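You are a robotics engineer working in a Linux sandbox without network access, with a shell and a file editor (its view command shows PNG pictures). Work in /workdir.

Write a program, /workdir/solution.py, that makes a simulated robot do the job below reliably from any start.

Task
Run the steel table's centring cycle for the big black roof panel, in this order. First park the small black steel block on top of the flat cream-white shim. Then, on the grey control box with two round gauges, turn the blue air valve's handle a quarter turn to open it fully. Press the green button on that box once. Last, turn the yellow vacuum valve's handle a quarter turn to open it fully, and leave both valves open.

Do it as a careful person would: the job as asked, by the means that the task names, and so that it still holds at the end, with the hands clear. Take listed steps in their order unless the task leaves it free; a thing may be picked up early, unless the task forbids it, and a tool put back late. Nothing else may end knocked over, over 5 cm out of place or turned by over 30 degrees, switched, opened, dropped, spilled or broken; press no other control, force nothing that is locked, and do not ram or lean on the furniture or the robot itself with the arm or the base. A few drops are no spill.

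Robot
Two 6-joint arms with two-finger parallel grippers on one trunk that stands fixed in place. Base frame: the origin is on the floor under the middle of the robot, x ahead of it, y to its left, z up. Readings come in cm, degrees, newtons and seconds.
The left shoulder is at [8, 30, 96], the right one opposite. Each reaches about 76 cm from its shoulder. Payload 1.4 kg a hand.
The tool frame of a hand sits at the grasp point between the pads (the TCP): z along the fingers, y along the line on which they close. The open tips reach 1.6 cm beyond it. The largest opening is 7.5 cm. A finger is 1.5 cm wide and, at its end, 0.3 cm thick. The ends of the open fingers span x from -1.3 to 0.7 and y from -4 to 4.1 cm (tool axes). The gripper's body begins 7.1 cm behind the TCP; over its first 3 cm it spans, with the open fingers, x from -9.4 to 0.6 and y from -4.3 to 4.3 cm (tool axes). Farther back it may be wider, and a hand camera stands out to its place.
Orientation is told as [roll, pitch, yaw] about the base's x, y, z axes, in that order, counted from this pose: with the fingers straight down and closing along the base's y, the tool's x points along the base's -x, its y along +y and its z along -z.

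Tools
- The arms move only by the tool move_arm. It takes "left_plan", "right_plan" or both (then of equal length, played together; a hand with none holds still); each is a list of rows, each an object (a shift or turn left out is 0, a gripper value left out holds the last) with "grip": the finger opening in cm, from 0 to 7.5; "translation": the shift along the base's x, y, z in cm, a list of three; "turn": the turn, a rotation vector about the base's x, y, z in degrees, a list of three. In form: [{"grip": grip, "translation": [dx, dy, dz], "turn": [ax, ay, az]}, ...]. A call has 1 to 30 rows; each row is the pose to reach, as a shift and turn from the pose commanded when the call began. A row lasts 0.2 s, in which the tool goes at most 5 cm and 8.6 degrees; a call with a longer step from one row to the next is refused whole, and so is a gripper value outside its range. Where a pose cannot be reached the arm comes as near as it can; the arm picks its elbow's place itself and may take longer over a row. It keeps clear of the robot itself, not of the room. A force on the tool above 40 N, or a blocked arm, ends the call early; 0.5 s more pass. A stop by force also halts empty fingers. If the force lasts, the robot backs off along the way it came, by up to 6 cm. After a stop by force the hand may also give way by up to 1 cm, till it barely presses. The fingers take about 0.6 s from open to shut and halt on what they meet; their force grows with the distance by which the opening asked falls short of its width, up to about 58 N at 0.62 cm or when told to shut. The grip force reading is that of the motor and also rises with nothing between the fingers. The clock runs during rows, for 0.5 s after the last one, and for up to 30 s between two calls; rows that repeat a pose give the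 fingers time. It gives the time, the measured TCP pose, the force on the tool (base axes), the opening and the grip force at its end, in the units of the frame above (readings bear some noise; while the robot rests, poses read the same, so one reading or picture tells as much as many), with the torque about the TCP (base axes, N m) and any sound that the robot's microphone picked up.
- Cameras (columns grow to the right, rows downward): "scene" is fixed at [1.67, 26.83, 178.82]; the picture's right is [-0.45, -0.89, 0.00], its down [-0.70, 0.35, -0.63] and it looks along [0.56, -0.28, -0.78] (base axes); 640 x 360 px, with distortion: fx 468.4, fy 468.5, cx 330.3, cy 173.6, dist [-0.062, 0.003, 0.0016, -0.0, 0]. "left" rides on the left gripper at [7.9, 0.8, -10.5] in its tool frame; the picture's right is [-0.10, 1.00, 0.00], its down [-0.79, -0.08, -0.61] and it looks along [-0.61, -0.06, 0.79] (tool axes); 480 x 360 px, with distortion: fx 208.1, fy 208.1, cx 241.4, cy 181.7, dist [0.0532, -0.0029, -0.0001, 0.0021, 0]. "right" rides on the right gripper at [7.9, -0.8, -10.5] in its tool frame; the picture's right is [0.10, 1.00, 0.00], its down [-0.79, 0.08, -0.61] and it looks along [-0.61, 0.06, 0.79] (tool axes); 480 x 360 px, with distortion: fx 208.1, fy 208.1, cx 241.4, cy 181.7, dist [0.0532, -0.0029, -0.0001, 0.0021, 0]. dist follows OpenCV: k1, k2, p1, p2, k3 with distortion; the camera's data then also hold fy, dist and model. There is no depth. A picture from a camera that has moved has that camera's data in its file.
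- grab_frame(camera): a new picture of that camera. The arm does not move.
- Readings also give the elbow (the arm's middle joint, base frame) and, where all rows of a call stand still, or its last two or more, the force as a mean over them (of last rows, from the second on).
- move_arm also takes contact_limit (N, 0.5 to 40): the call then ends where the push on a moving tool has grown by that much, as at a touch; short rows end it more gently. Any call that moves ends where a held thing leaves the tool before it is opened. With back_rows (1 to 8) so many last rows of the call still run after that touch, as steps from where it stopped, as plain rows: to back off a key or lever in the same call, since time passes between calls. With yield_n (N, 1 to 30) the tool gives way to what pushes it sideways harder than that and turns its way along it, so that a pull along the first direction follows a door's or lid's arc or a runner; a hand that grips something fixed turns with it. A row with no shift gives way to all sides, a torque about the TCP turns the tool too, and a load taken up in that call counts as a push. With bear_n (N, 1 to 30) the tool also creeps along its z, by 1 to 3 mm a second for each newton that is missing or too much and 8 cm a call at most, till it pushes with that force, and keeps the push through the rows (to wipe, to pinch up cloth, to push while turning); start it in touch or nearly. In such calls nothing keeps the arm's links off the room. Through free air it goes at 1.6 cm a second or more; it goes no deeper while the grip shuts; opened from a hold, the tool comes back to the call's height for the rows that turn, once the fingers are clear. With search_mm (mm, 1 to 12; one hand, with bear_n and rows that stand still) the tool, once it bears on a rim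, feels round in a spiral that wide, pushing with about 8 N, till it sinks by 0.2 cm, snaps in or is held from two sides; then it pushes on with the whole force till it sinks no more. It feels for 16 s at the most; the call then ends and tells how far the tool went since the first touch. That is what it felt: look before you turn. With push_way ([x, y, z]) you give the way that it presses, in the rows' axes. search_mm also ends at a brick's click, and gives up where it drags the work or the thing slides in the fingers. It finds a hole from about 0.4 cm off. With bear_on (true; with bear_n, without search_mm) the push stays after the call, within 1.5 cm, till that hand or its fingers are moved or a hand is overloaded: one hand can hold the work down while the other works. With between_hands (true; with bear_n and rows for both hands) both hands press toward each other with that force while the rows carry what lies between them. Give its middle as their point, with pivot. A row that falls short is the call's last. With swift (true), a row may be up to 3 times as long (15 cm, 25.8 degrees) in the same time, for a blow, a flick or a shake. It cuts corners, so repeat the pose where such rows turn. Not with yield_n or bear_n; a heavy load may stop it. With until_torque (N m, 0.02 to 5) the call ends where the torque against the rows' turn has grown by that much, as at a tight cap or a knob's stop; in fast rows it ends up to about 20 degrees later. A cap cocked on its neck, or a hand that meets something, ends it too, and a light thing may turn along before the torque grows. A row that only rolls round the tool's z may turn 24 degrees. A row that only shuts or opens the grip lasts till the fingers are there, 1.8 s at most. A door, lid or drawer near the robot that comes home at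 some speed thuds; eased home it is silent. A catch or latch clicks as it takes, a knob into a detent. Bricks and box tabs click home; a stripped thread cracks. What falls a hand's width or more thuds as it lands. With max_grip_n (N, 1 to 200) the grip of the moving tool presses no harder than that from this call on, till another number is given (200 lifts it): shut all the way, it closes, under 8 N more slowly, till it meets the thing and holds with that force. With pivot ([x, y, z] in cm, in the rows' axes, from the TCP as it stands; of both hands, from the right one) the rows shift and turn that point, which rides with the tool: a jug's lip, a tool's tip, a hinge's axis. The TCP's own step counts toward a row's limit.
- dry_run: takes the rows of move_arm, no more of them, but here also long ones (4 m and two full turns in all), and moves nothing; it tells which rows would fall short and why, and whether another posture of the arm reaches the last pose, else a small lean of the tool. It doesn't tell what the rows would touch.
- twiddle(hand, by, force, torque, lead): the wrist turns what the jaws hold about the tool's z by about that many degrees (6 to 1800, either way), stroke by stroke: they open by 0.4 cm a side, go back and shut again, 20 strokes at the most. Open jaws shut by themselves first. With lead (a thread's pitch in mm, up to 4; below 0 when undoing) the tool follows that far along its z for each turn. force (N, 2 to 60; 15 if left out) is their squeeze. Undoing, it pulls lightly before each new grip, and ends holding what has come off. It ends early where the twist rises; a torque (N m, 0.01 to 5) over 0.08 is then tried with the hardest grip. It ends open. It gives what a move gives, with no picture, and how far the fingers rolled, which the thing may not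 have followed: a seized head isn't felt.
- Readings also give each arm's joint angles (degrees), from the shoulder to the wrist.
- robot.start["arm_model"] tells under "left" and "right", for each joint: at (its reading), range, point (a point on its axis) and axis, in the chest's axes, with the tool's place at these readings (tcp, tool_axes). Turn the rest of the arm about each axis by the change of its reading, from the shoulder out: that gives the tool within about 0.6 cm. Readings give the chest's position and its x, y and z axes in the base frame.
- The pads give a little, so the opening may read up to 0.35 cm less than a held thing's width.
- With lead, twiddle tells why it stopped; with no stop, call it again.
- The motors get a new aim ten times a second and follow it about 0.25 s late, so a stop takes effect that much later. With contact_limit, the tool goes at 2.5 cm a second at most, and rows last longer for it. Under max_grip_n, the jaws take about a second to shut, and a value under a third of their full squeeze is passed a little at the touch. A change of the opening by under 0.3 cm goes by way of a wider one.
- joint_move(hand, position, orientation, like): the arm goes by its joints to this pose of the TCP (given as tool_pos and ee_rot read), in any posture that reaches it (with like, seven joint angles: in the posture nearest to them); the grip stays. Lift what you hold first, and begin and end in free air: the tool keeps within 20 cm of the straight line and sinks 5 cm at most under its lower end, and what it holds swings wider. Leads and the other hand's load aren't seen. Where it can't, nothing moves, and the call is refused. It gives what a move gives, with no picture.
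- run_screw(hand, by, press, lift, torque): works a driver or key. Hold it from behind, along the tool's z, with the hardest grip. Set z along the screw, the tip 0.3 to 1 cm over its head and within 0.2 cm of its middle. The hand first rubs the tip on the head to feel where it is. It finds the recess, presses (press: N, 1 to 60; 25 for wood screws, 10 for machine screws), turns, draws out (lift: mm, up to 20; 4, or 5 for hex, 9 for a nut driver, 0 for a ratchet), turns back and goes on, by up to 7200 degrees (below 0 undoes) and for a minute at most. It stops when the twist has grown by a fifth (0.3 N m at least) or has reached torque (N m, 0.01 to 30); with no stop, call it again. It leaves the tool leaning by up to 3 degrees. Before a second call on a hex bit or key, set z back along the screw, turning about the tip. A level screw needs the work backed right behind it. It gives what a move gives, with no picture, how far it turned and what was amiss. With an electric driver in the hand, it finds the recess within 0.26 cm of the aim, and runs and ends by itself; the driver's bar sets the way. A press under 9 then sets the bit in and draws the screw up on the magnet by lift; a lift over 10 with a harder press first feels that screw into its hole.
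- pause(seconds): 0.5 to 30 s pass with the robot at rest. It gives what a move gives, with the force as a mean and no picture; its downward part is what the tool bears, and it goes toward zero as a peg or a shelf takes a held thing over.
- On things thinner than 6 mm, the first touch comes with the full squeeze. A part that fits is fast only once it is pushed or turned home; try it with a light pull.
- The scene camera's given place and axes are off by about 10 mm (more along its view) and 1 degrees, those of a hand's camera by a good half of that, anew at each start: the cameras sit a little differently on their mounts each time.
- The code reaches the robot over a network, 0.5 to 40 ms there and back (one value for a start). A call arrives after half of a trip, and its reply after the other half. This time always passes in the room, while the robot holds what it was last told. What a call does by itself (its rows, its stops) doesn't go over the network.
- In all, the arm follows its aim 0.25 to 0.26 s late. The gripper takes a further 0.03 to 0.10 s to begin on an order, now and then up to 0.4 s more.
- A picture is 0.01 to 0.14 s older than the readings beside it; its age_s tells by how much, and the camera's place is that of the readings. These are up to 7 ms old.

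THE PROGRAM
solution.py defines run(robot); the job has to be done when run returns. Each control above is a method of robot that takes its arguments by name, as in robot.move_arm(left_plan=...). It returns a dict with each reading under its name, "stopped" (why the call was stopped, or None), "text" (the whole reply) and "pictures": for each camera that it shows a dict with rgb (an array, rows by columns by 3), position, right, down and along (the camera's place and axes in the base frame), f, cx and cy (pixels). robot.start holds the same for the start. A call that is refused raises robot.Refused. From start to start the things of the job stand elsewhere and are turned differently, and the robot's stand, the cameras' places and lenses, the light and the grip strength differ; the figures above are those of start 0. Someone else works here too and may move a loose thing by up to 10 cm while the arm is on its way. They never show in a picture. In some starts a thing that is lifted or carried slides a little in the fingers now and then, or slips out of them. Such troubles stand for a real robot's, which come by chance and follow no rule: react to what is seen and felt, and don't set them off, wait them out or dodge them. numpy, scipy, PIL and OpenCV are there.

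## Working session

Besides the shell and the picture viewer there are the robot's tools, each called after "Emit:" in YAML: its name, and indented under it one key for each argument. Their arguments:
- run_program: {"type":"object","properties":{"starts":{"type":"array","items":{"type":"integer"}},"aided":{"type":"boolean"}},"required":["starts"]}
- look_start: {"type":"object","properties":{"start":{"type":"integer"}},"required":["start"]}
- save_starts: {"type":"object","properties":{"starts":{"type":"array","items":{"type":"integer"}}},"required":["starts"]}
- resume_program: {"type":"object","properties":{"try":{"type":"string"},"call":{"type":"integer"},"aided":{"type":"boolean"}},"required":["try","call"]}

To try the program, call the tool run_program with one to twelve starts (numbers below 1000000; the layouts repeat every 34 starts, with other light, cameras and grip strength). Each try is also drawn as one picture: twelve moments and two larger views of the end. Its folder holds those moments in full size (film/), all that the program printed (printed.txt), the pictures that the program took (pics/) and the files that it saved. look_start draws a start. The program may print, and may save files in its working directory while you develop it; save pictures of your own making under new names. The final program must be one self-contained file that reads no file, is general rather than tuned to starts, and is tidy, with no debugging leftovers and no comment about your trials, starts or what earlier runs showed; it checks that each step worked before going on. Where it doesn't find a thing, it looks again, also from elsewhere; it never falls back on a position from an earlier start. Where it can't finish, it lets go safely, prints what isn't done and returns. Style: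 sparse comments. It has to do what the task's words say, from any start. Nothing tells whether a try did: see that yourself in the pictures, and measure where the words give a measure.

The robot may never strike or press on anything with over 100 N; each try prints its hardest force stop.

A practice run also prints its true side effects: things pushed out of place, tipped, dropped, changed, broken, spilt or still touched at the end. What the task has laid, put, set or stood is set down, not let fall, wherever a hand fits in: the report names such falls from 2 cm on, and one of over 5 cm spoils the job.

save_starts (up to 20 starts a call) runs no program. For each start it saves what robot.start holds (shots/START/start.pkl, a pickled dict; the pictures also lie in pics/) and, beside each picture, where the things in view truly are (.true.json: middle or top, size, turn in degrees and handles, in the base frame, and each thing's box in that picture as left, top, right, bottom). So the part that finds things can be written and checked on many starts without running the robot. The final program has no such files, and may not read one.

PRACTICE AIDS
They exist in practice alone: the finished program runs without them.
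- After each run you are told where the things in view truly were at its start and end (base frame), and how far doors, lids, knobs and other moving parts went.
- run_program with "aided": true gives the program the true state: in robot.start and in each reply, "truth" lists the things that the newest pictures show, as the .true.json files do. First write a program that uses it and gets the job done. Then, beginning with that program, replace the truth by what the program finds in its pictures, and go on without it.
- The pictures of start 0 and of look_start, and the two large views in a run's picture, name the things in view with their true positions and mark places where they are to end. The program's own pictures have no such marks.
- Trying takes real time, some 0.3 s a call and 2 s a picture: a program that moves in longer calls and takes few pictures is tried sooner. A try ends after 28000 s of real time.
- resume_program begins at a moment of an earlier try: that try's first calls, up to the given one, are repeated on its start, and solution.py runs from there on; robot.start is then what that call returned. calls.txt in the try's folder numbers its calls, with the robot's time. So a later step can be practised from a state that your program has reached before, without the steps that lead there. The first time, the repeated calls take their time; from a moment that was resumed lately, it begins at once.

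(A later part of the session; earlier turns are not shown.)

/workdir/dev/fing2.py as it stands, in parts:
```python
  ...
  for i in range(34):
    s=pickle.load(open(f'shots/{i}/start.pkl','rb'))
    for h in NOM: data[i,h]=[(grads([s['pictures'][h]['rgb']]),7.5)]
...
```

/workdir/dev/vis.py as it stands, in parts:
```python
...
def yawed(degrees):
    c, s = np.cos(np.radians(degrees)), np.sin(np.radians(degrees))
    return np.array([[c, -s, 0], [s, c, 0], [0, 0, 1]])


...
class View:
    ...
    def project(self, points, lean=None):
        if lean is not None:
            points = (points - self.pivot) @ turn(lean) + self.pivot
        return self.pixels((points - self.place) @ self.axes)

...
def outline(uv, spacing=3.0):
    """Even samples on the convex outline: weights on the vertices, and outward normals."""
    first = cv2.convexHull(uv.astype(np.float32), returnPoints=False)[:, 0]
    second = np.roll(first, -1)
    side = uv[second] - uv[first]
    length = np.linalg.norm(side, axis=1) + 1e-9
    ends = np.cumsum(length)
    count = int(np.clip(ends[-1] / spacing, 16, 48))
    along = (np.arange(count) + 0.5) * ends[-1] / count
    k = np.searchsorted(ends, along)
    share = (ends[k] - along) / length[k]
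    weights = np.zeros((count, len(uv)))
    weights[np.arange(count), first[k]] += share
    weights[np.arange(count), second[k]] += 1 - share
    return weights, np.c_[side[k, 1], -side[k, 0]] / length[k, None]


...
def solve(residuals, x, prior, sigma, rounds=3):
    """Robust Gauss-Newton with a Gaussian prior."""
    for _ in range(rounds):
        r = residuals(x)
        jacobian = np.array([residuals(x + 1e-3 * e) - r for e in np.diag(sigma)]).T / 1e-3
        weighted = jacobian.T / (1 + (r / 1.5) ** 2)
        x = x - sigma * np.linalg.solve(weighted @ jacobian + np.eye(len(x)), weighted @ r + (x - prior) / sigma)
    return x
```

View /workdir/v/a.png

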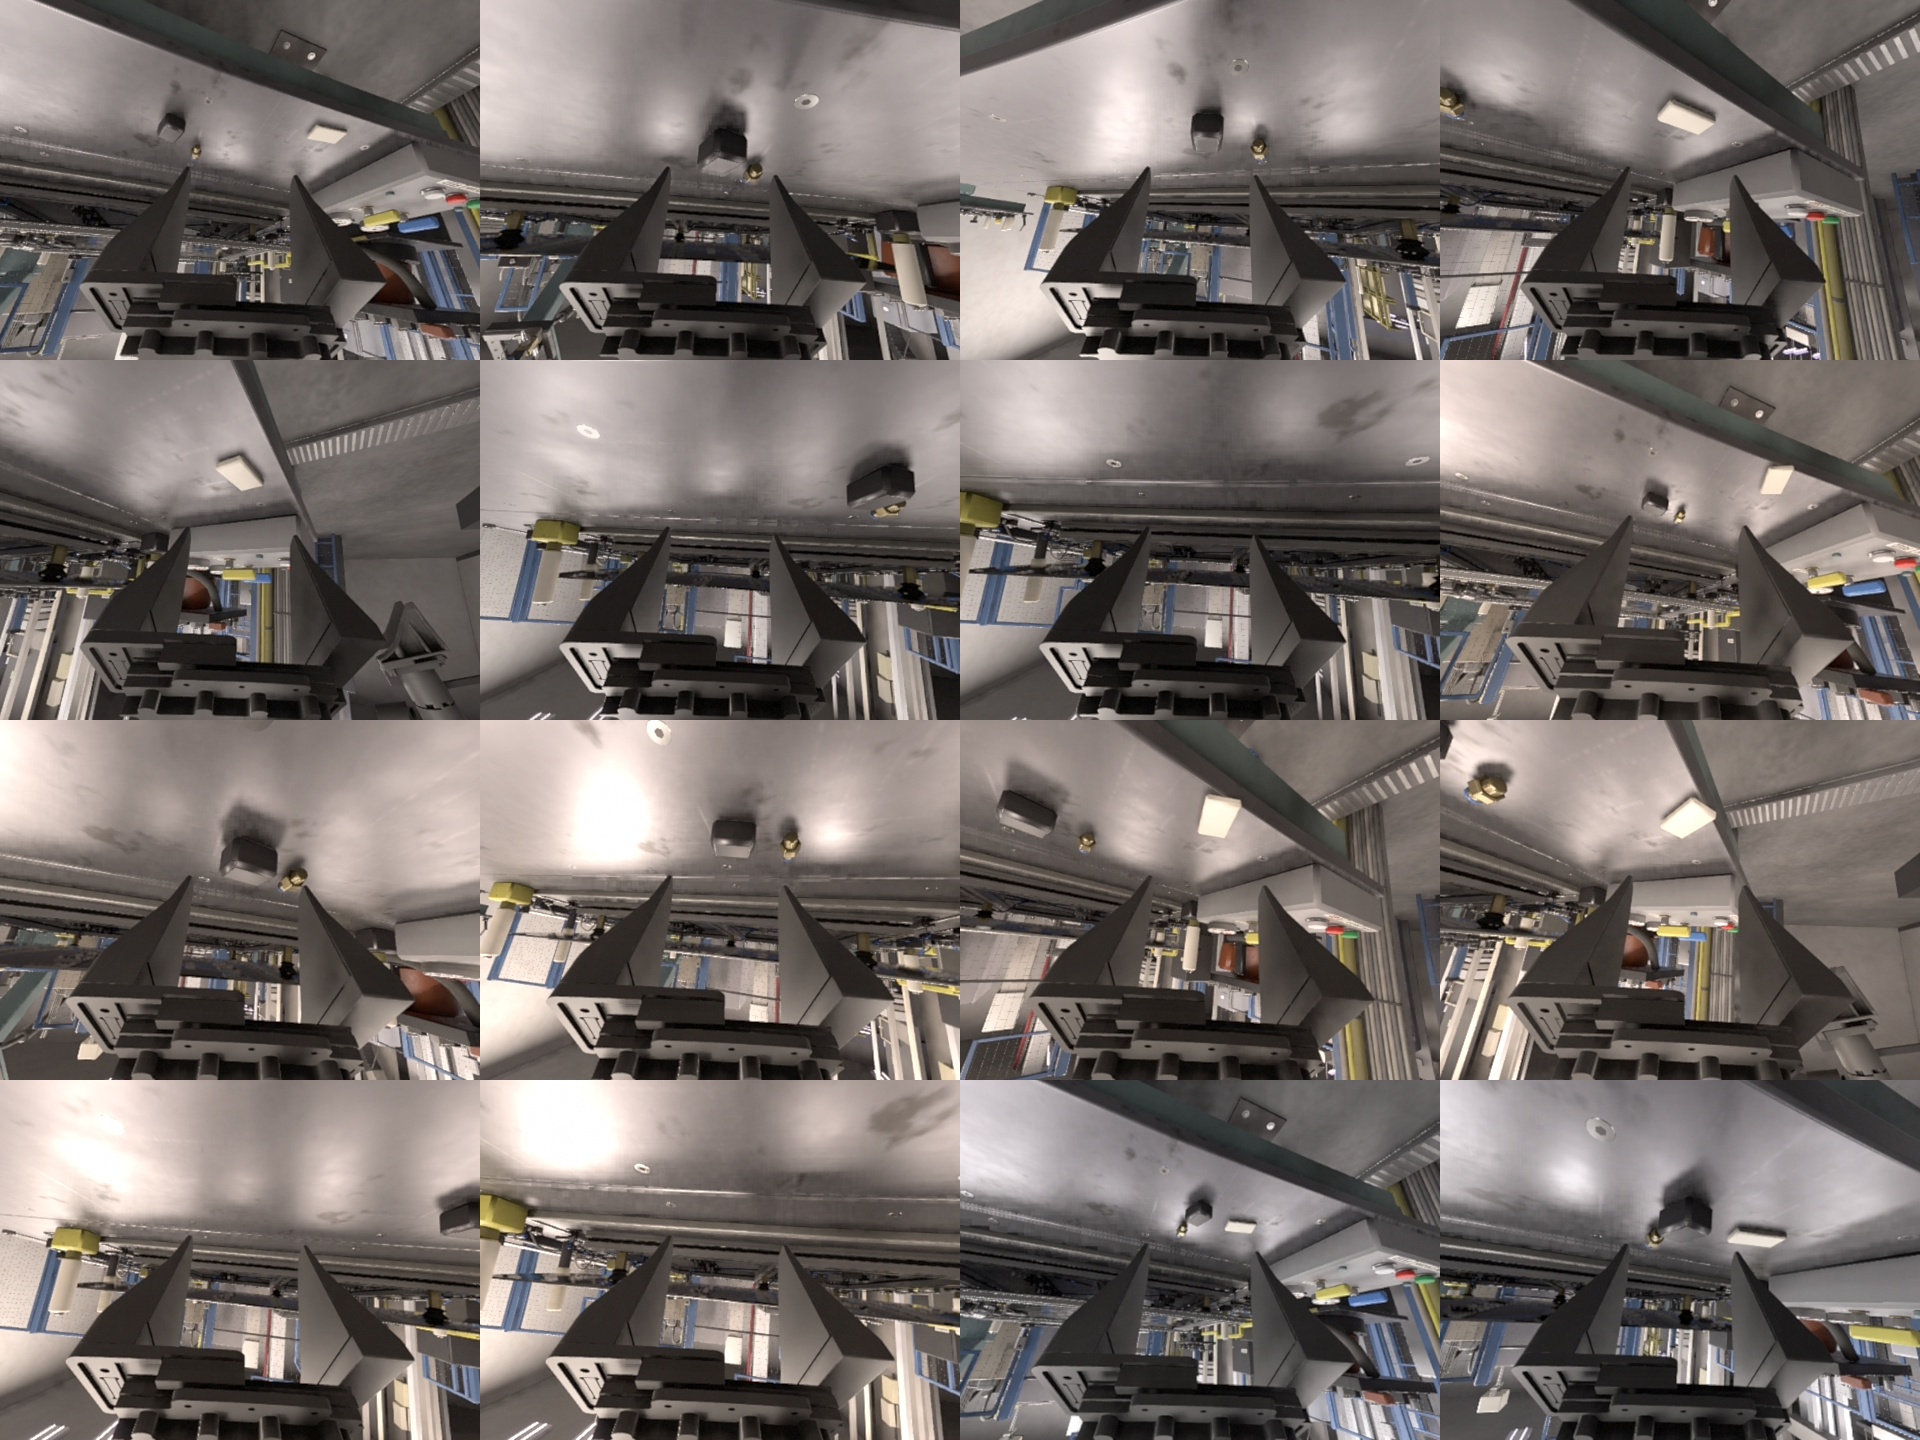

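```bash
cd /workdir; cat > dev/lay.py <<'E'
import json,glob,numpy as np
def things(i):
    T={}
    for f in glob.glob(f'shots/{i}/pics/*.true.json'):
        for t in json.load(open(f))['things']: T[t['name']]=t
    return T
def boxpose(T):
    a=np.array(T['air valve']['pivot'][:2]);v=np.array(T['vacuum valve']['pivot'][:2]);d=a-v
    return a,np.degrees(np.arctan2(d[1],d[0]))-90
if __name__=='__main__':
  for i in range(34):
    T=things(i);a,y=boxpose(T);c,s=np.cos(np.radians(y)),np.sin(np.radians(y));M=np.array([[c,s],[-s,c]])
    o=f'{i:2d} box {a} {y:3.0f}'
    for n in ('setting block','nylon shim','brass air union'):
        if n not in T: o+=' | -';continue
        p=np.array(T[n]['centre'][:2]);q=M@(p-a)
        o+=f" | {p[0]:.0f},{p[1]:.0f} b({q[0]:.1f},{q[1]:.1f})"
        if n!='brass air union': o+=f" y{T[n]['yaw']%180:.0f} L{np.hypot(*(p-[6,30])):.0f} R{np.hypot(*(p-[6,-30])):.0f}"
    print(o)
E
python3 dev/lay.py
```

```text
 0 box [60.5 23.5]   0 | 56,-27 b(-4.1,-50.4) y161 L76 R50 | 50,-4 b(-10.9,-28.0) y96 L56 R51 | 62,-22 b(1.5,-46.0)
 1 box [60.5 23.5]   0 | 57,-18 b(-3.2,-41.0) y36 L70 R53 | 56,-4 b(-4.2,-27.8) y40 L61 R56 | 75,-8 b(14.2,-31.5)
 2 box [60.5 23.5]   0 | 61,-4 b(0.8,-27.4) y16 L65 R61 | 54,-9 b(-6.5,-32.3) y124 L62 R52 | 72,-8 b(11.2,-31.5)
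 3 box [60.5 23.5]   0 | 60,-20 b(-0.9,-43.5) y79 L73 R55 | 48,-6 b(-12.7,-29.3) y27 L55 R48 | 62,-15 b(1.5,-38.3)
 4 box [60.5 23.5]   0 | 53,-23 b(-7.4,-46.1) y127 L71 R48 | 58,-3 b(-2.0,-26.6) y66 L62 R59 | 62,-13 b(1.5,-36.3)
 5 box [60.5 23.5]   0 | 54,-20 b(-6.1,-44.0) y124 L70 R49 | 65,-7 b(4.3,-30.2) y5 L69 R63 | 62,-24 b(1.5,-47.1)
 6 box [60.5 23.5]   0 | 55,-21 b(-5.7,-44.6) y20 L71 R50 | 48,-24 b(-12.3,-47.7) y67 L69 R43 | 62,-24 b(1.5,-47.3)
 7 box [60.5 23.5]   0 | 63,-6 b(2.6,-29.1) y94 L67 R62 | 56,2 b(-4.6,-21.5) y28 L57 R59 | -
 8 box [65.5 28.5]   0 | 55,3 b(-10.7,-25.9) y84 L56 R59 | 56,10 b(-9.7,-18.5) y66 L54 R64 | 74,-3 b(9.0,-31.5)
 9 box [60.5 23.5]   0 | 55,-16 b(-5.1,-39.5) y160 L68 R51 | 57,-8 b(-3.7,-31.0) y105 L63 R56 | 62,-17 b(1.5,-40.3)
10 box [65.5 28.5]   0 | 62,-16 b(-3.9,-44.5) y19 L72 R57 | 62,9 b(-3.0,-19.8) y72 L60 R68 | 67,-11 b(1.5,-39.5)
11 box [60.5 23.5]   0 | 62,-4 b(1.1,-27.2) y95 L65 R62 | 53,-7 b(-7.2,-30.3) y142 L60 R53 | 62,-12 b(1.5,-35.5)
12 box [60.5 23.5]   0 | 51,-16 b(-9.8,-39.1) y161 L64 R47 | 56,1 b(-4.6,-22.7) y78 L58 R59 | 62,-11 b(1.5,-34.7)
13 box [65.5 28.5]   0 | 66,-16 b(1.0,-44.5) y0 L76 R62 | 68,-7 b(3.0,-35.1) y145 L72 R67 | 67,-20 b(1.5,-48.8)
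14 box [60.5 23.5]   0 | 60,-7 b(-0.7,-30.3) y150 L65 R59 | 52,-13 b(-8.4,-36.8) y149 L63 R49 | 62,-12 b(1.5,-36.0)
15 box [60.5 23.5]   0 | 56,-14 b(-5.0,-37.8) y98 L66 R52 | 50,-7 b(-10.3,-30.3) y135 L58 R50 | 62,-19 b(1.5,-42.4)
16 box [60.5 23.5]   0 | 48,-15 b(-12.3,-38.1) y29 L61 R45 | 60,-5 b(-0.6,-28.7) y122 L64 R59 | 62,-13 b(1.5,-36.1)
17 box [65.5 28.5]   0 | 56,-12 b(-9.0,-40.0) y88 L65 R54 | 56,7 b(-9.0,-21.1) y95 L55 R63 | 67,0 b(1.5,-28.0)
18 box [60.5 23.5]   0 | 55,-20 b(-5.1,-43.9) y35 L71 R50 | 48,-5 b(-12.0,-28.9) y26 L55 R49 | 62,-23 b(1.5,-46.1)
19 box [60.5 23.5]   0 | 48,-34 b(-12.5,-57.0) y148 L76 R42 | 51,-6 b(-9.1,-30.0) y140 L58 R51 | 62,-27 b(1.5,-50.3)
20 box [60.5 23.5]   0 | 57,-20 b(-3.4,-43.0) y114 L71 R52 | 49,-15 b(-11.1,-38.7) y177 L63 R46 | 62,-14 b(1.5,-37.2)
21 box [60.5 23.5]   0 | 61,-7 b(0.9,-30.7) y102 L67 R60 | 56,3 b(-4.1,-20.9) y38 L57 R60 | 62,-14 b(1.5,-37.5)
22 box [60.5 33.5]   0 | 53,0 b(-7.4,-33.1) y22 L56 R56 | 64,2 b(3.1,-31.8) y134 L64 R66 | 62,-15 b(1.5,-48.3)
23 box [65.5 28.5]   0 | 57,-21 b(-8.7,-49.3) y96 L72 R52 | 57,6 b(-8.5,-22.6) y134 L56 R62 | 67,-9 b(1.5,-37.3)
24 box [60.5 23.5]   0 | 50,-18 b(-10.4,-41.5) y36 L65 R46 | 59,2 b(-1.3,-21.4) y60 L60 R62 | 58,-8 b(-2.4,-31.5)
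25 box [65.5 28.5]   0 | 56,-21 b(-10.0,-49.7) y127 L71 R50 | 54,8 b(-11.7,-20.8) y168 L53 R61 | 67,-16 b(1.5,-44.8)
26 box [55.5 28.5]   0 | 52,-23 b(-3.9,-51.6) y41 L70 R46 | 48,-1 b(-7.1,-29.8) y58 L53 R51 | 57,-17 b(1.5,-45.8)
27 box [60.5 23.5]   0 | 64,-18 b(3.5,-41.5) y79 L75 R59 | 64,3 b(3.1,-20.1) y166 L63 R67 | 78,-8 b(17.7,-31.5)
28 box [ 66.5 -19.1] -45 | 35,-50 b(-0.1,-44.1) y4 L85 R36 | 52,-38 b(3.1,-24.3) y20 L82 R46 | 40,-48 b(1.5,-39.0)
29 box [60.5 23.5]   0 | 52,-14 b(-8.6,-37.3) y160 L63 R49 | 60,-8 b(-0.8,-31.4) y160 L66 R58 | 75,-8 b(14.5,-31.5)
30 box [65.5 23.5]   0 | 66,0 b(0.1,-23.4) y176 L67 R67 | 58,0 b(-8.0,-23.1) y83 L59 R60 | 63,-8 b(-2.2,-31.5)
31 box [ 66.5 -19.1] -45 | 46,-39 b(-0.2,-28.5) y47 L80 R41 | 53,-42 b(6.8,-26.0) y131 L86 R48 | 57,-54 b(18.3,-31.5)
32 box [60.5 23.5]   0 | 49,-20 b(-11.2,-43.4) y50 L66 R44 | 60,4 b(-0.9,-19.1) y175 L59 R64 | 62,-17 b(1.5,-40.7)
33 box [60.5 23.5]   0 | 48,-24 b(-12.5,-47.9) y44 L69 R42 | 56,1 b(-4.8,-22.3) y83 L57 R59 | 62,-18 b(1.5,-41.5)
```

```bash
cd /workdir; sed -e "s/\['clock.*//" runs/007_start0/printed.txt | cut -c1-150 | sed -e 's/  */ /g' | awk 'NR>2' | grep -v "^ truth {}" | head -150 | cut -c1-130 | grep -v "^press\|^tip z" | sed -e "s/'green.*'vacuu'/vac/; s/, 'red r.*//" | head -120
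```

```text
 pos [ 47.48 23.33 106.15] lag [ 0.52 -0.33 -0.15] [-0.05 -0.3 -0.6 ] F [-5.6, 1.4, -3.9] 
 truth {'air v': 0.0, vac: 0.0
 box [60.64 22.95 0.78 -0. 1.26 4.2 -1.43 -0.15 0.28]
 pos [ 55.57 25.3 103.65] lag [ 0.29 0.08 -0.03] [ 0.11 0.18 -0.44] F [-8.2, -0.2, -4.7] 
 settle pos [ 55.97 25.33 103.63] lag [ 0.19 0.13 -0.05] [-0.01 0.41 -0.26] F [-7.0, 0.0, -2.7] 
 truth {'air v': 0.0, vac: 0.0
 box [60.67 23.25 1. 0. 0.91 4.13 -1.84 0.17 1.09]
 pos [56.09 25.6 99.73] lag [0. 0.22 0.36] [-0.04 -0.7 -0.24] F [4.0, 0.0, 1.8] 
 settle pos [56.03 25.67 99.77] lag [-0.13 0.23 0.72] [-0.06 -0.8 -0.24] F [3.0, -1.5, -1.5] 
 settle pos [55.82 25.78 99.98] lag [-0.04 0.14 0.87] [-0.1 -1. -0.24] F [-1.7, 0.2, -3.3] 
angle -35.5 radius 3.82 z 97.65
push pos [ 55.75 25.47 100.48] lag [-0.25 -0.3 0.52] [-0.07 -0.39 0. ] F [4.6, 0.6, 1.6] 
 truth {'air v': 0.0, vac: 0.0
angle -30.9 radius 3.71 z 98.15
push pos [ 55.2 24.61 100.11] lag [-0.02 -0.15 0.54] [ 0.01 -0.81 0.23] F [6.4, 0.6, 2.0] 
angle -15.7 radius 3.88 z 97.78
push pos [ 55.19 24.38 100.07] lag [ 0.03 -0.73 0.61] [-0.61 -0.81 -0.48] F [-0.1, 1.0, -1.4] 
angle -12.3 radius 3.83 z 97.74
push pos [ 55.13 24.22 100.22] lag [ 0.13 -1.36 0.52] [-1.54 -0.75 -1.34] F [-5.1, 3.9, -4.3] 
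 truth {'air v': 0.2, vac: 0.0
angle -9.8 radius 3.86 z 97.89
push pos [ 55.12 24.16 100.22] lag [ 0.25 -2.1 0.43] [-2.35 -0.91 -2.18] F [-4.3, 5.1, -3.9] 
angle -8.9 radius 3.86 z 97.89
push pos [ 55.1 23.81 100.2 ] lag [ 0.39 -2.55 0.36] [-3.15 -0.98 -2.9 ] F [-5.4, 5.0, -2.6] 
angle -3.7 radius 3.84 z 97.87
push pos [ 55.08 23.04 100.2 ] lag [ 0.58 -2.56 0.29] [-3.15 -1.38 -2.73] F [-5.1, 4.6, -1.6] 
 truth {'air v': 14.7, vac: 0.0
angle 7.7 radius 3.89 z 97.87
push pos [ 55.24 22.16 100.23] lag [ 0.79 -2.41 0.2 ] [-3.12 -1.59 -2.56] F [-6.1, 6.3, -2.2] 
angle 20.8 radius 3.95 z 97.9
push pos [ 55.65 21.34 100.21] lag [ 0.96 -2.19 0.12] [-2.85 -1.84 -2.21] F [-8.6, 5.1, -1.5] 
angle 34.1 radius 3.96 z 97.88
push pos [ 56.25 20.55 100.21] lag [ 1.08 -1.84 0.04] [-2.58 -2.08 -1.85] F [-8.2, 5.7, -2.2] 
 truth {'air v': 54.1, vac: 0.0
angle 48.3 radius 4.03 z 97.88
push pos [ 56.92 20.02 100.23] lag [ 1.26 -1.52 -0.06] [-2.2 -2.56 -1.37] F [-10.7, 5.5, -2.3] 
 truth {'air v': 66.7, vac: 0.0
angle 60.4 radius 4.07 z 97.9
push pos [ 57.64 19.68 100.23] lag [ 1.43 -1.16 -0.16] [-1.74 -2.64 -1. ] F [-10.1, 4.2, -2.1] 
 truth {'air v': 78.2, 'vacuu': 0.0
angle 71.6 radius 4.09 z 97.9
push pos [ 58.3 19.51 100.22] lag [ 1.65 -0.79 -0.24] [-1.54 -2.88 -0.81] F [-10.3, 1.9, -0.8] 
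 truth {'air v': 89.4, 'vacuu': 0.0
back pos [57.07 19.73 99.3 ] lag [ 0.03 -0.22 0.92] [-0.52 -1.63 -0.39] F [10.4, -2.6, 2.9] 
up pos [ 56.89 20.43 105.88] lag [-0.08 0.1 -0.55] [ 0.19 0.68 -0.24] F [-11.7, 1.3, -6.3] 
 pos [ 48.11 21.14 105.81] lag [-0.11 -0.14 0.19] [ 0.03 -0.72 0.33] F [4.4, 0.2, 0.7] 
 truth {'air v': 89.5, vac: 0.0
 box [60.62 22.87 0.95 0. 1.2 4.17 -1.8 92.14 1.02]
 pos [ 49.16 24.24 103.08] lag [ 0.17 0.16 -0.16] [0.13 0.39 0.44] F [-7.1, 0.0, -3.9] 
 truth {'air v': 89.5, vac: 0.0
 box [60.77 23.21 0.52 0. 0.5 4.13 -2.04 92.14 0.92]
 pos [ 49.62 24.89 100.34] lag [ 0.03 0. -0.02] [-0.01 -0.1 -0.2 ] F [4.5, -1.3, 3.8] 
 settle pos [ 49.57 24.76 100.27] lag [-0.06 -0.02 0.2 ] [-0.02 -0.2 0. ] F [3.1, -0.5, 0.4] 
 settle pos [ 49.54 24.75 100.27] lag [-0.12 -0.03 0.41] [-0.03 -0.3 -0. ] F [2.2, -0.5, -0.2] 
 settle pos [ 49.35 24.73 100.24] lag [ 0.01 -0.03 0.65] [-0.06 -0.7 -0. ] F [-0.2, 0.6, -2.9] 
 settle pos [ 49.48 24.74 100.84] lag [ 0.01 -0.03 0.3 ] [-0.02 -0.2 0. ] F [-1.7, 0.7, -1.3] 
 settle pos [ 49.55 24.73 100.76] lag [-0.06 -0.02 0.02] [0. 0. 0.] F [4.2, -0.9, 2.7] 
 settle pos [ 49.34 24.74 100.03] lag [ 0.08 -0.03 0.48] [-0.07 -0.8 0. ] F [4.8, 0.1, 1.3] 
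 truth {vac: 0.0
 box [60.75 23.05 0.56 0. 0.35 4.3 -1.78 92.14 1.14]
 settle pos [ 49.37 24.72 100.09] lag [ 0.16 -0.17 0.61] [-0.06 -0.7 -0. ] F [-3.1, 0.0, -2.7] 
 settle pos [ 49.54 24.57 100.62] lag [ 0.08 -0.16 0.21] [0. 0. 0.] F [-3.8, 1.7, -3.1] 
 settle pos [ 49.51 24.53 100.14] lag [ 0.03 -0.12 0.3 ] [-0.03 -0.3 -0. ] F [-1.6, 1.2, -1.1] 
 truth {vac: 0.0
 truth {vac: 0.0
 truth {vac: 0.0
 truth {vac: 0.0
 truth {vac: 0.0
 truth {vac: 0.0
 truth {vac: 0.0
 truth {vac: 0.0
 truth {vac: 0.0
 truth {vac: 0.0
up pos [ 49.47 24.75 103.45] lag [-0.01 -0.17 -0.43] [ 0.06 0.7 -0.2 ] F [-6.0, 0.2, -5.1] 
 truth {'air v': 89.5, vac: 0.0
.1
right_joint angles: [0.3, -14.6, 0.0, 104.7, 64.9, 90.3, 0.1]
right_elbow: [1.25, -30.14, 121.52]
chest position: [0.01, -0.01, 96.0]
chest axes: [[1.0, 0.0, 0.0], [0.0, 1.0, 0.0], [0.0, 0.0, 1.0]]
.1
right_joint angles: [0.3, -14.6, 0.0, 104.8, 64.9, 90.3, 0.1]
right_elbow: [1.25, -30.14, 121.52]
chest position: [0.01, -0.01, 96.0]
chest axes: [[1.0, 0.0, 0.0], [0.0, 1.0, 0.0], [0.0, 0.0, 1.0]]
.1
right_joint angles: [0.3, -14.6, 0.0, 104.8, 64.9, 90.3, 0.1]
right_elbow: [1.25, -30.14, 121.52]
chest position: [0.01, -0.01, 96.0]
chest axes: [[1.0, 0.0, 0.0], [0.0, 1.0, 0.0], [0.0, 0.0, 1.0]]
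 pos [ 48. 21.22 105.91] lag [ 0. -0.22 0.09] [ 0.13 -0.63 -0.22] F [7.1, -1.2, 4.4] 
 truth {'air v': 89.5, vac: 0.0
 box [60.62 22.86 0.86 0. 1.05 4.14 -1.73 92.37 0.84]
 pos [ 55.74 16.02 103.8 ] lag [ 0.1 -0.24 -0.1 ] [0.31 0.45 0.39] F [-4.3, 2.2, -1.5] 
 truth {'air v': 89.5, 'vacuu': 0.0, 'white': -0.0
 box [60.5 22.85 1.07 -0. 1.58 3.96 -1.19 90.24 0.94]
 pos [55.94 15.84 99.76] lag [-0.11 -0.29 0.35] [-0.1 -0.59 0.1 ] F [5.5, -1.4, 2.4] 
 settle pos [55.83 15.67 99.78] lag [-0.21 -0.18 0.78] [-0.12 -0.69 0.2 ] F [2.4, 0.7, 0.5] 
 settle pos [55.58 15.76 99.75] lag [-0.06 -0.16 1.24] [-0.29 -1.17 0.14] F [0.1, 0.4, -2.6] 
 settle pos [ 55.72 15.76 100.65] lag [-0.06 -0.13 0.8 ] [-0.12 -0.69 0.2 ] F [-5.9, 1.4, -5.0] 
 settle pos [ 55.78 15.7 100.64] lag [-0.11 -0.05 0.37] [-0.01 -0.51 0.16] F [5.3, -1.6, 2.0] 
 settle pos [ 55.64 15.84 100.01] lag [-0.02 -0.11 0.57] [-0.16 -0.89 0.1 ] F [2.6, -0.6, 1.2] 
angle -34.9 radius 3.8 z 97.6
push pos [55.37 15.05 99.99] lag [-0.04 -0.05 0.79] [-0.18 -0.98 0.2 ] F [3.4, -0.8, 1.4] 
 truth {'air v': 89.5, vac: 0.0, 'white': -0.0
angle -22.3 radius 3.66 z 97.58
push pos [ 55.23 14.64 100.01] lag [-0.15 -0.37 0.99] [-0.54 -0.82 -0.32] F [1.7, 1.1, -2.1] 
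angle -15.5 radius 3.66 z 97.6
push pos [ 55.01 14.36 100.41] lag [-0.1 -0.84 0.79] [-1.31 -0.78 -0.95] F [-1.9, 3.2, -3.5] 
angle -10.6 radius 3.81 z 98.0
push pos [ 54.89 14.11 100.65] lag [ 0.07 -1.39 0.35] [-1.85 -0.69 -1.4 ] F [-3.7, 4.5, -2.4] 
 truth {'air v': 89.5, vac: 2.9, 'white': -0.0
angle -6.6 radius 3.89 z 98.24
push pos [ 54.89 14.03 100.64] lag [ 0.26 -2.1 -0.08] [-2.6 -0.56 -2.14] F [-5.4, 4.7, -1.7] 
angle -5.5 radius 3.89 z 98.23
push pos [ 54.87 13.49 100.61] lag [ 0.47 -2.35 -0.48] [-3.08 -0.57 -2.31] F [-6.3, 6.3, -0.1] 
angle 2.5 radius 3.89 z 98.2
push pos [ 55.03 12.46 100.59] lag [ 0.62 -2.08 -0.85] [-2.78 -0.62 -1.86] F [-3.2, 5.0, 2.0] 
 truth {'air v': 89.5, 'vacuu': 24.3, 'white': -0.0
angle 17.9 radius 3.92 z 98.18
```

```bash
cd /workdir; cat > /tmp/t.py <<'E'
import pickle,sys,numpy as np,cv2
sys.path.insert(0,'dev')
from vis import *
from lay import *
ims=[]
for i in (0,13,28):
    s=pickle.load(open(f'shots/{i}/start.pkl','rb'));v=View(s['pictures']['scene']);a,y=boxpose(things(i))
    X,Y=np.meshgrid(np.arange(-25,35,.1),np.arange(15,-95,-.1))
    P=np.stack([X,Y,X*0+90],-1)@yawed(y).T+[*a,0]
    uv=v.project(P).astype(np.float32)
    im=cv2.remap((255*(v.rgb.clip(0,255)/255)**.7).astype(np.uint8)[...,::-1].copy(),uv[...,0],uv[...,1],cv2.INTER_CUBIC)
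    for x in range(-20,35,10): cv2.line(im,(10*(x+25),0),(10*(x+25),20),(0,255,255));cv2.putText(im,str(x),(10*(x+25),30),0,.4,(0,255,255))
    for yy in range(10,-95,-10): cv2.line(im,(0,10*(15-yy)),(20,10*(15-yy)),(0,255,255));cv2.putText(im,str(yy),(22,10*(15-yy)),0,.4,(0,255,255))
    ims.append(im)
cv2.imwrite('v/a.png',np.hstack(ims))
E
python3 /tmp/t.py
```

```text
(no output)
```

View /workdir/v/a.png

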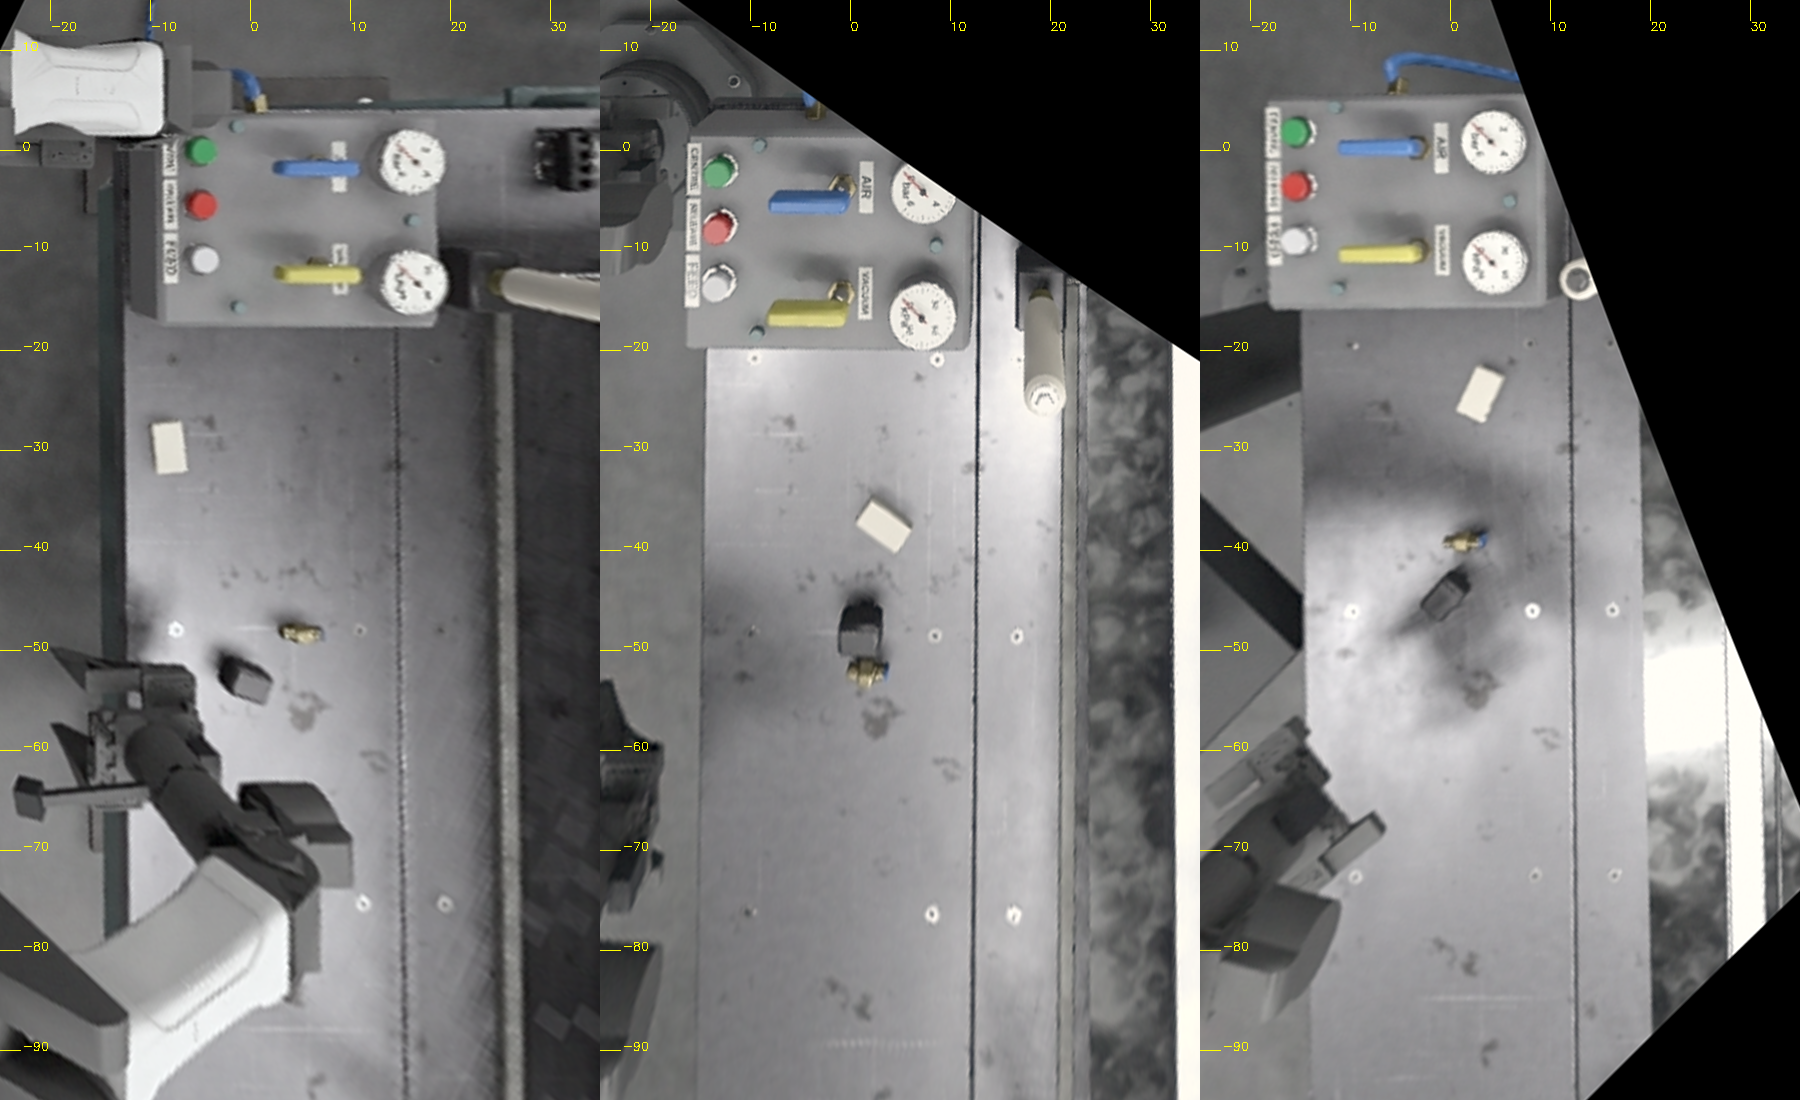

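```bash
cd /workdir; mkdir -p src; cat > src/a_vision.py <<'E'
"""Runs the table's centring cycle: block onto shim, air valve, green button, vacuum valve."""
import itertools
from collections import namedtuple

import cv2
import numpy as np
from scipy.ndimage import gaussian_filter1d, map_coordinates, maximum_filter
from scipy.spatial.transform import Rotation

UP = np.array([0.0, 0.0, 1.0])
TABLE = 90.0


class Trouble(Exception):
    pass


# Geometry, in cm and degrees

def turn(vector):
    return Rotation.from_rotvec(np.radians(vector)).as_matrix()


def turn_vector(matrix):
    return np.degrees(Rotation.from_matrix(matrix).as_rotvec())


def yawed(degrees):
    c, s = np.cos(np.radians(degrees)), np.sin(np.radians(degrees))
    return np.array([[c, -s, 0], [s, c, 0], [0, 0, 1]])


def towards(degrees):
    return yawed(degrees)[:, 0]


def bearing(vector):
    return np.degrees(np.arctan2(vector[1], vector[0]))


def span(vector):
    return np.hypot(vector[0], vector[1])


def wrapped(degrees, period=360):
    return (degrees + period / 2) % period - period / 2


def bar(size, chamfer, centre):
    signs = np.array(list(itertools.product((-1, 1), repeat=3)))
    cuts = chamfer * (1 - np.eye(3))
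    return np.vstack([signs * (np.array(size) / 2 - cut) for cut in cuts]) + centre


def ring(x, y, z, radius, count=20):
    a = np.linspace(0, 2 * np.pi, count, endpoint=False)
    return np.c_[x + radius * np.cos(a), y + radius * np.sin(a), np.full(count, z)]


class Pose(namedtuple("Pose", "place yaw")):
    def outer(self, points):
        return np.asarray(points, float) @ yawed(self.yaw).T + self.place

    def inner(self, points):
        return (np.asarray(points, float) - self.place) @ yawed(self.yaw)


# The things, each in its own frame with z = 0 on the table; the box's origin is under the air valve

Loose = namedtuple("Loose", "name size chamfer channel")
Valve = namedtuple("Valve", "name index y channel")
BLOCK = Loose("block", np.array([4.0, 3.0, 2.5]), 0.3, "dark")
SHIM = Loose("shim", np.array([5.0, 3.0, 0.8]), 0.1, "cream")
AIR = Valve("air valve", 0, 0.0, "blue")
VACUUM = Valve("vacuum valve", 1, -9.5, "yellow")
GREEN_BUTTON = np.array([-11.0, 1.5, 7.3])
BOX_MARKS = {"green": (-11, 1.5, 7.1), "red": (-11, -3.5, 7.1), "blue": (-2.2, 0, 9), "yellow": (-2.2, -9.5, 9)}
BOX_BODY = np.array([[-14.7, -15.0, 0.0], [11.0, 5.0, 6.0]])
FREE_TABLE = np.array([[-14.5, -80.0], [18.0, -15.0]])


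def box_parts(*angles):
    parts = [(bar((6.42, 1.42, 1.93), 0.31, (-2.17, 0, 8.85)) @ yawed(angle).T + [0, valve.y, 0], valve.channel)
             for valve, angle in zip((AIR, VACUUM), angles)]
    for y, colour in ((1.5, "green"), (-3.5, "red")):
        parts.append((np.vstack([ring(-11, y, 6.52, 1.17), ring(-11, y, 7.14, 1.17), ring(-11, y, 7.3, 1.01)]), colour))
    for y in (0.5, -10.5):
        parts.append((ring(7.5, y, 7.62, 3.06), "light"))
    for y in (1.5, -3.5, -8.5):
        parts.append((np.array([(x, y + d, 6.02) for x in (-14.15, -12.88) for d in (-2.32, 2.32)]), "light"))
    return parts


def corners(thing):
    return bar(thing.size, thing.chamfer, (0, 0, thing.size[2] / 2))


# Seeing

Sighting = namedtuple("Sighting", "pose lean angles support")


def sample(image, uv):
    return map_coordinates(image, [uv[..., 1], uv[..., 0]], order=1, mode="nearest")


def slopes(image, blur):
    return np.gradient(cv2.GaussianBlur(image, (0, 0), blur))[::-1]


class View:
    """A picture and its camera. `lean` is how far the true camera is turned about `pivot` from its reading."""

    def __init__(self, picture):
        rgb = picture["rgb"].astype(np.float32)
        grey = rgb.mean(2, keepdims=True)
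        usable = (grey[..., 0] > 20) & (rgb.max(2) < 250)
        if usable.any():
            rgb /= np.median((rgb / (grey + 1e-3))[usable], axis=0)
        self.lens = picture
        self.place = np.array(picture["position"], float)
        self.axes = np.array([picture[k] for k in ("right", "down", "along")], float).T
        self.pivot = self.place
        self.lean = np.zeros(3)
        self.lean_doubt, self.height_doubt = 1.0, 1.0
        self.hidden = np.zeros(rgb.shape[:2], np.uint8)
        r, g, b = cv2.split(cv2.GaussianBlur(rgb, (0, 0), 0.6))
        self.grey = (r + g + b) / 3
        light, yellow = 60 * np.log(self.grey + 15), (r + g) / 2 - b
        self.channels = {"light": light, "dark": -light, "cream": light + 0.7 * yellow, "yellow": yellow,
                         "green": g - (r + b) / 2, "red": r - (g + b) / 2, "blue": b - r}
        self.tints = {colour: (strong - weak) / (self.grey + 20) for colour, strong, weak in (
            ("green", g, np.maximum(r, b)), ("red", r, np.maximum(g, b)),
            ("blue", b, (r + g) / 2), ("yellow", np.minimum(r, g), b))}

    def pixels(self, local):
        lens = self.lens
        depth = np.maximum(local[..., 2], 0.5)
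        x, y = (np.clip(local[..., k] / depth, -2, 2) for k in (0, 1))
        k1, k2, p1, p2, k3 = lens.get("dist", np.zeros(5))
        r = x * x + y * y
        k = 1 + r * (k1 + r * (k2 + r * k3))
        u = x * k + 2 * p1 * x * y + p2 * (r + 2 * x * x)
        v = y * k + 2 * p2 * x * y + p1 * (r + 2 * y * y)
        return np.stack([lens["f"] * u + lens["cx"], lens.get("fy", lens["f"]) * v + lens["cy"]], -1)

    def project(self, points, lean=None):
        as_read = (points - self.pivot) @ turn(self.lean if lean is None else lean) + self.pivot
        return self.pixels((as_read - self.place) @ self.axes)

    @property
    def eye(self):
        return self.pivot + turn(self.lean) @ (self.place - self.pivot)

    def ray(self, uv):
        lens = self.lens
        matrix = np.array([[lens["f"], 0, lens["cx"]], [0, lens.get("fy", lens["f"]), lens["cy"]], [0, 0, 1]])
        xy = cv2.undistortPoints(np.array([[uv]], float), matrix, np.array(lens.get("dist", np.zeros(5)), float))
        ray = turn(self.lean) @ self.axes @ np.append(xy[0, 0], 1)
        return ray / np.linalg.norm(ray)

    def at_height(self, uv, z):
        ray = self.ray(uv)
        return self.eye + ray * (z - self.eye[2]) / min(ray[2], -1e-3)

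    def shows(self, uv, margin=2):
        rows, columns = self.hidden.shape
        u, v = np.rint(uv[..., 0]).astype(int), np.rint(uv[..., 1]).astype(int)
        inside = (u >= margin) & (u < columns - margin) & (v >= margin) & (v < rows - margin)
        return inside & (self.hidden[v.clip(0, rows - 1), u.clip(0, columns - 1)] == 0)

    def hide(self, uv):
        cv2.fillConvexPoly(self.hidden, cv2.convexHull(np.rint(uv).astype(np.int32)), 1)

    def patches(self, colour, level, height):
        """Patches of a colour, as (middle, area in cm2) if they lie at this height."""
        count, _, stats, middles = cv2.connectedComponentsWithStats((self.tints[colour] > level).astype(np.uint8))
        found = []
        for k in range(1, count):
            if stats[k, 4] >= 5:
                place = self.at_height(middles[k], height)
                found.append((place, stats[k, 4] * (np.linalg.norm(place - self.eye) / self.lens["f"]) ** 2))
        return found


def outline(uv, spacing=3.0):
    """Even samples on the convex outline: weights on the vertices, and outward normals."""
    first = cv2.convexHull(uv.astype(np.float32), returnPoints=False)[:, 0]
    second = np.roll(first, -1)
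    side = uv[second] - uv[first]
    length = np.linalg.norm(side, axis=1) + 1e-9
    ends = np.cumsum(length)
    count = int(np.clip(ends[-1] / spacing, 20, 48))
    along = (np.arange(count) + 0.5) * ends[-1] / count
    k = np.searchsorted(ends, along)
    share = (ends[k] - along) / length[k]
    weights = np.zeros((count, len(uv)))
    weights[np.arange(count), first[k]] += share
    weights[np.arange(count), second[k]] += 1 - share
    return weights, np.c_[side[k, 1], -side[k, 0]] / length[k, None]


def find_edges(image, uv, normals, reach, reverse=0.0):
    """Offset and strength of the best fall of the image along each normal; a rise counts `reverse` as much."""
    steps = np.arange(-reach - 1, reach + 1.01, 0.25)
    profile = sample(image, uv[:, None] + steps[:, None] * normals[:, None])
    fall = -4 * gaussian_filter1d(profile, 2, axis=1, order=1, mode="nearest")
    fall = np.maximum(fall, -reverse * fall)
    peak = (fall == maximum_filter(fall, (1, 5))) & (np.abs(steps) <= reach)
    best = (np.sqrt(np.maximum(fall, 0)) * peak * np.exp(-0.7 * (steps / reach) ** 2)).argmax(1)
    rows = np.arange(len(uv))
    return steps[best], fall[rows, best] * peak[rows, best]


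def solve(residuals, x, prior, sigma, rounds=3):
    """Robust Gauss-Newton with a Gaussian prior."""
    for _ in range(rounds):
        r = residuals(x)
        jacobian = np.array([residuals(x + 1e-3 * e) - r for e in np.diag(sigma)]).T / 1e-3
        weighted = jacobian.T / (1 + (r / 1.5) ** 2)
        x = x - sigma * np.linalg.solve(weighted @ jacobian + np.eye(len(x)), weighted @ r + (x - prior) / sigma)
    return x


def fit_outlines(view, parts, x, prior, sigma, reaches, reverse=0.0):
    """Fits x = (place, yaw, lean, handle angles) so that the outlines of parts(*angles) lie on edges."""
    def seen(x, points):
        return view.project(Pose(x[:3], x[3]).outer(points), x[4:7])

    def measure(reach):
        found = []
        for points, channel in parts(*x[7:]):
            uv = seen(x, points)
            weights, normals = outline(uv)
            uv = weights @ uv
            offsets, strength = find_edges(view.channels[channel], uv, normals, reach, reverse)
            found.append((weights, normals, uv + offsets[:, None] * normals, offsets,
                          np.clip(strength / 5, 0, 1), view.shows(uv)))
        return zip(*found)

    def residuals(x):
        points = np.vstack([w @ p for w, (p, _) in zip(weights, parts(*x[7:]))])
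        return ((seen(x, points) - edges) * normals).sum(1) * trust

    for reach in reaches:
        weights, normals, edges, _, strength, shown = measure(reach)
        normals, edges = np.vstack(normals), np.vstack(edges)
        trust = np.concatenate(strength) * np.concatenate(shown) * 3 / reach
        x = solve(residuals, x, prior, sigma)
    *_, offsets, strength, shown = measure(2.5)
    support = [(s * v / (1 + (d / 1.2) ** 4)).sum() / max(v.sum(), 0.6 * len(v)) for d, s, v in zip(offsets, strength, shown)]
    return Sighting(Pose(x[:3], x[3]), x[4:7], x[7:], np.array(support))


def fit_box(view, pose, angles, doubt, reaches=(10, 7, 5, 3, 2)):
    """`doubt` is that of the box's place, of its yaw and of the handles' angles."""
    prior = np.r_[pose.place, pose.yaw, view.lean, angles]
    sigma = np.r_[doubt[0], doubt[0], view.height_doubt, doubt[1], np.full(3, view.lean_doubt), doubt[2], doubt[2]]
    return fit_outlines(view, box_parts, prior, prior, sigma, reaches)


def find_box(view):
    """Finds the box by the layout of its coloured controls."""
    marks = {colour: [place for place, area in view.patches(colour, 0.16, TABLE + mark[2])
                      if 1 < area < 45 and span(place) < 110]
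             for colour, mark in BOX_MARKS.items()}
    guesses = []
    for a, b in itertools.combinations(marks, 2):
        known = np.subtract(BOX_MARKS[b], BOX_MARKS[a])
        for p, q in itertools.product(marks[a], marks[b]):
            if abs(span(q - p) - span(known)) < 2:
                yaw = wrapped(bearing(q - p) - bearing(known))
                pose = Pose((p + q - yawed(yaw) @ np.add(BOX_MARKS[a], BOX_MARKS[b])) / 2, yaw)
                misses = [min([span(m - pose.outer(BOX_MARKS[c])) for m in marks[c]] + [3.0]) for c in marks]
                guesses.append((sum(misses), pose))
    guesses.sort(key=lambda guess: guess[0])
    fits = [fit_box(view, pose, (0, 0), (3, 10, 2), (6, 4, 3, 2)) for _, pose in guesses[:4]]
    best = max(fits, key=lambda fit: fit.support.mean(), default=None)
    return best if best and best.support.mean() > 0.5 else None
E
cat > /tmp/t.py <<'E'
import pickle,sys,numpy as np,cv2,time
sys.path[:0]=['dev','src']
from a_vision import *
from lay import *
np.set_printoptions(precision=2,suppress=True,linewidth=200)
for i in range(34):
    s=pickle.load(open(f'shots/{i}/start.pkl','rb'));t=time.time();v=View(s['pictures']['scene']);a,y=boxpose(things(i))
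    f=find_box(v)
    print(i,f and (f.pose.place-[*a,90],round(f.pose.yaw-y,1),f.support.mean().round(2),f.support[:4]),round(time.time()-t,2))
E
python3 /tmp/t.py | sed 's/array//g; s/np.float64//g'
```

```text
0 (([ 0.97, -0.14, -0.63]), (-0.0), (0.9), ([0.95, 0.96, 0.84, 0.9 ])) 1.14
1 (([ 1.44, -0.1 ,  0.21]), (-0.5), (0.92), ([1.  , 1.  , 0.97, 0.99])) 1.01
2 (([0.36, 0.58, 0.01]), (0.0), (0.91), ([1.  , 0.99, 0.99, 0.99])) 1.06
3 (([ 1.64, -0.52, -0.02]), (0.2), (0.9), ([0.95, 0.98, 0.91, 0.98])) 1.06
4 (([ 2.37, -0.06, -0.25]), (0.1), (0.87), ([0.96, 0.89, 0.94, 1.  ])) 1.01
5 (([ 0.58, -1.21,  0.05]), (-0.0), (0.96), ([0.99, 0.99, 0.98, 0.99])) 0.98
6 (([ 1.99, -1.93,  0.11]), (0.6), (0.91), ([0.99, 0.98, 0.92, 0.95])) 0.97
7 (([ 0.34, -0.78, -1.11]), (0.5), (0.93), ([0.99, 0.98, 0.94, 0.95])) 0.96
8 (([-0.6 , -0.89,  0.73]), (-0.1), (0.97), ([0.99, 0.99, 0.97, 0.98])) 1.01
9 (([ 0.36, -1.04,  0.42]), (1.0), (0.92), ([1.  , 0.99, 0.97, 0.99])) 1.17
10 (([ 0.09, -1.15,  0.09]), (-0.4), (0.92), ([0.99, 1.  , 0.95, 0.99])) 1.12
11 (([1.3 , 0.81, 2.06]), (0.1), (0.91), ([0.98, 0.98, 0.98, 0.99])) 1.1
12 (([-1.19,  0.25, -1.2 ]), (1.7), (0.93), ([1.  , 0.97, 0.99, 1.  ])) 1.09
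13 (([1.78, 0.04, 0.27]), (-0.7), (0.92), ([0.97, 0.96, 0.92, 0.93])) 1.25
14 (([ 1.68,  0.95, -0.61]), (0.2), (0.93), ([0.97, 0.96, 0.98, 1.  ])) 1.2
15 (([-1.35, -0.8 ,  1.29]), (0.1), (0.85), ([0.96, 0.98, 0.72, 0.93])) 1.01
16 (([0.31, 0.21, 0.04]), (0.6), (0.82), ([1.  , 1.  , 0.99, 0.96])) 1.14
17 (([ 0.91, -1.26, -0.75]), (0.3), (0.94), ([0.98, 0.97, 0.93, 1.  ])) 1.34
18 (([ 2.62,  1.31, -0.08]), (-0.4), (0.84), ([0.96, 0.88, 0.94, 0.98])) 1.22
19 (([2.9 , 1.39, 0.19]), (-0.2), (0.92), ([0.95, 0.95, 0.94, 0.99])) 1.28
20 (([ 0.08,  0.09, -1.5 ]), (1.1), (0.91), ([0.95, 0.96, 0.94, 0.97])) 1.14
21 (([ 1.7 , -1.27, -0.79]), (1.5), (0.88), ([0.95, 0.96, 0.98, 0.99])) 1.37
22 (([ 0.59, -1.28, -0.78]), (-0.4), (0.94), ([0.97, 0.98, 0.94, 0.98])) 1.17
23 (([ 0.6 , -0.33, -0.56]), (-0.7), (0.74), ([0.99, 0.99, 0.97, 0.55])) 1.21
24 (([-0.04, -0.06, -1.14]), (0.1), (0.93), ([0.99, 1.  , 0.98, 1.  ])) 1.17
25 (([ 2.38,  0.26, -0.16]), (0.1), (0.91), ([0.97, 0.96, 0.99, 1.  ])) 1.06
26 (([ 0.68, -0.72, -1.21]), (-0.5), (0.84), ([0.97, 0.97, 0.95, 0.95])) 1.23
27 (([ 0.35,  0.71, -0.24]), (-0.1), (0.91), ([0.99, 0.99, 0.95, 0.96])) 1.26
28 (([ 0.35, -1.58, -1.08]), (0.1), (0.92), ([0.98, 0.95, 0.98, 0.95])) 1.2
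29 (([-2.24, -0.03, -0.76]), (0.9), (0.96), ([0.96, 1.  , 0.98, 1.  ])) 1.1
30 (([ 1.81, -0.3 , -1.61]), (-0.1), (0.94), ([0.99, 0.98, 0.95, 0.99])) 1.22
31 (([ 0.34, -1.59, -0.58]), (0.3), (0.98), ([0.99, 0.99, 0.98, 0.99])) 0.99
32 (([-1.25,  1.1 , -2.96]), (-0.9), (0.91), ([0.98, 0.99, 0.9 , 0.99])) 1.23
33 (([0.14, 0.26, 1.04]), (-1.2), (0.96), ([0.98, 0.99, 0.99, 0.92])) 1.12
```

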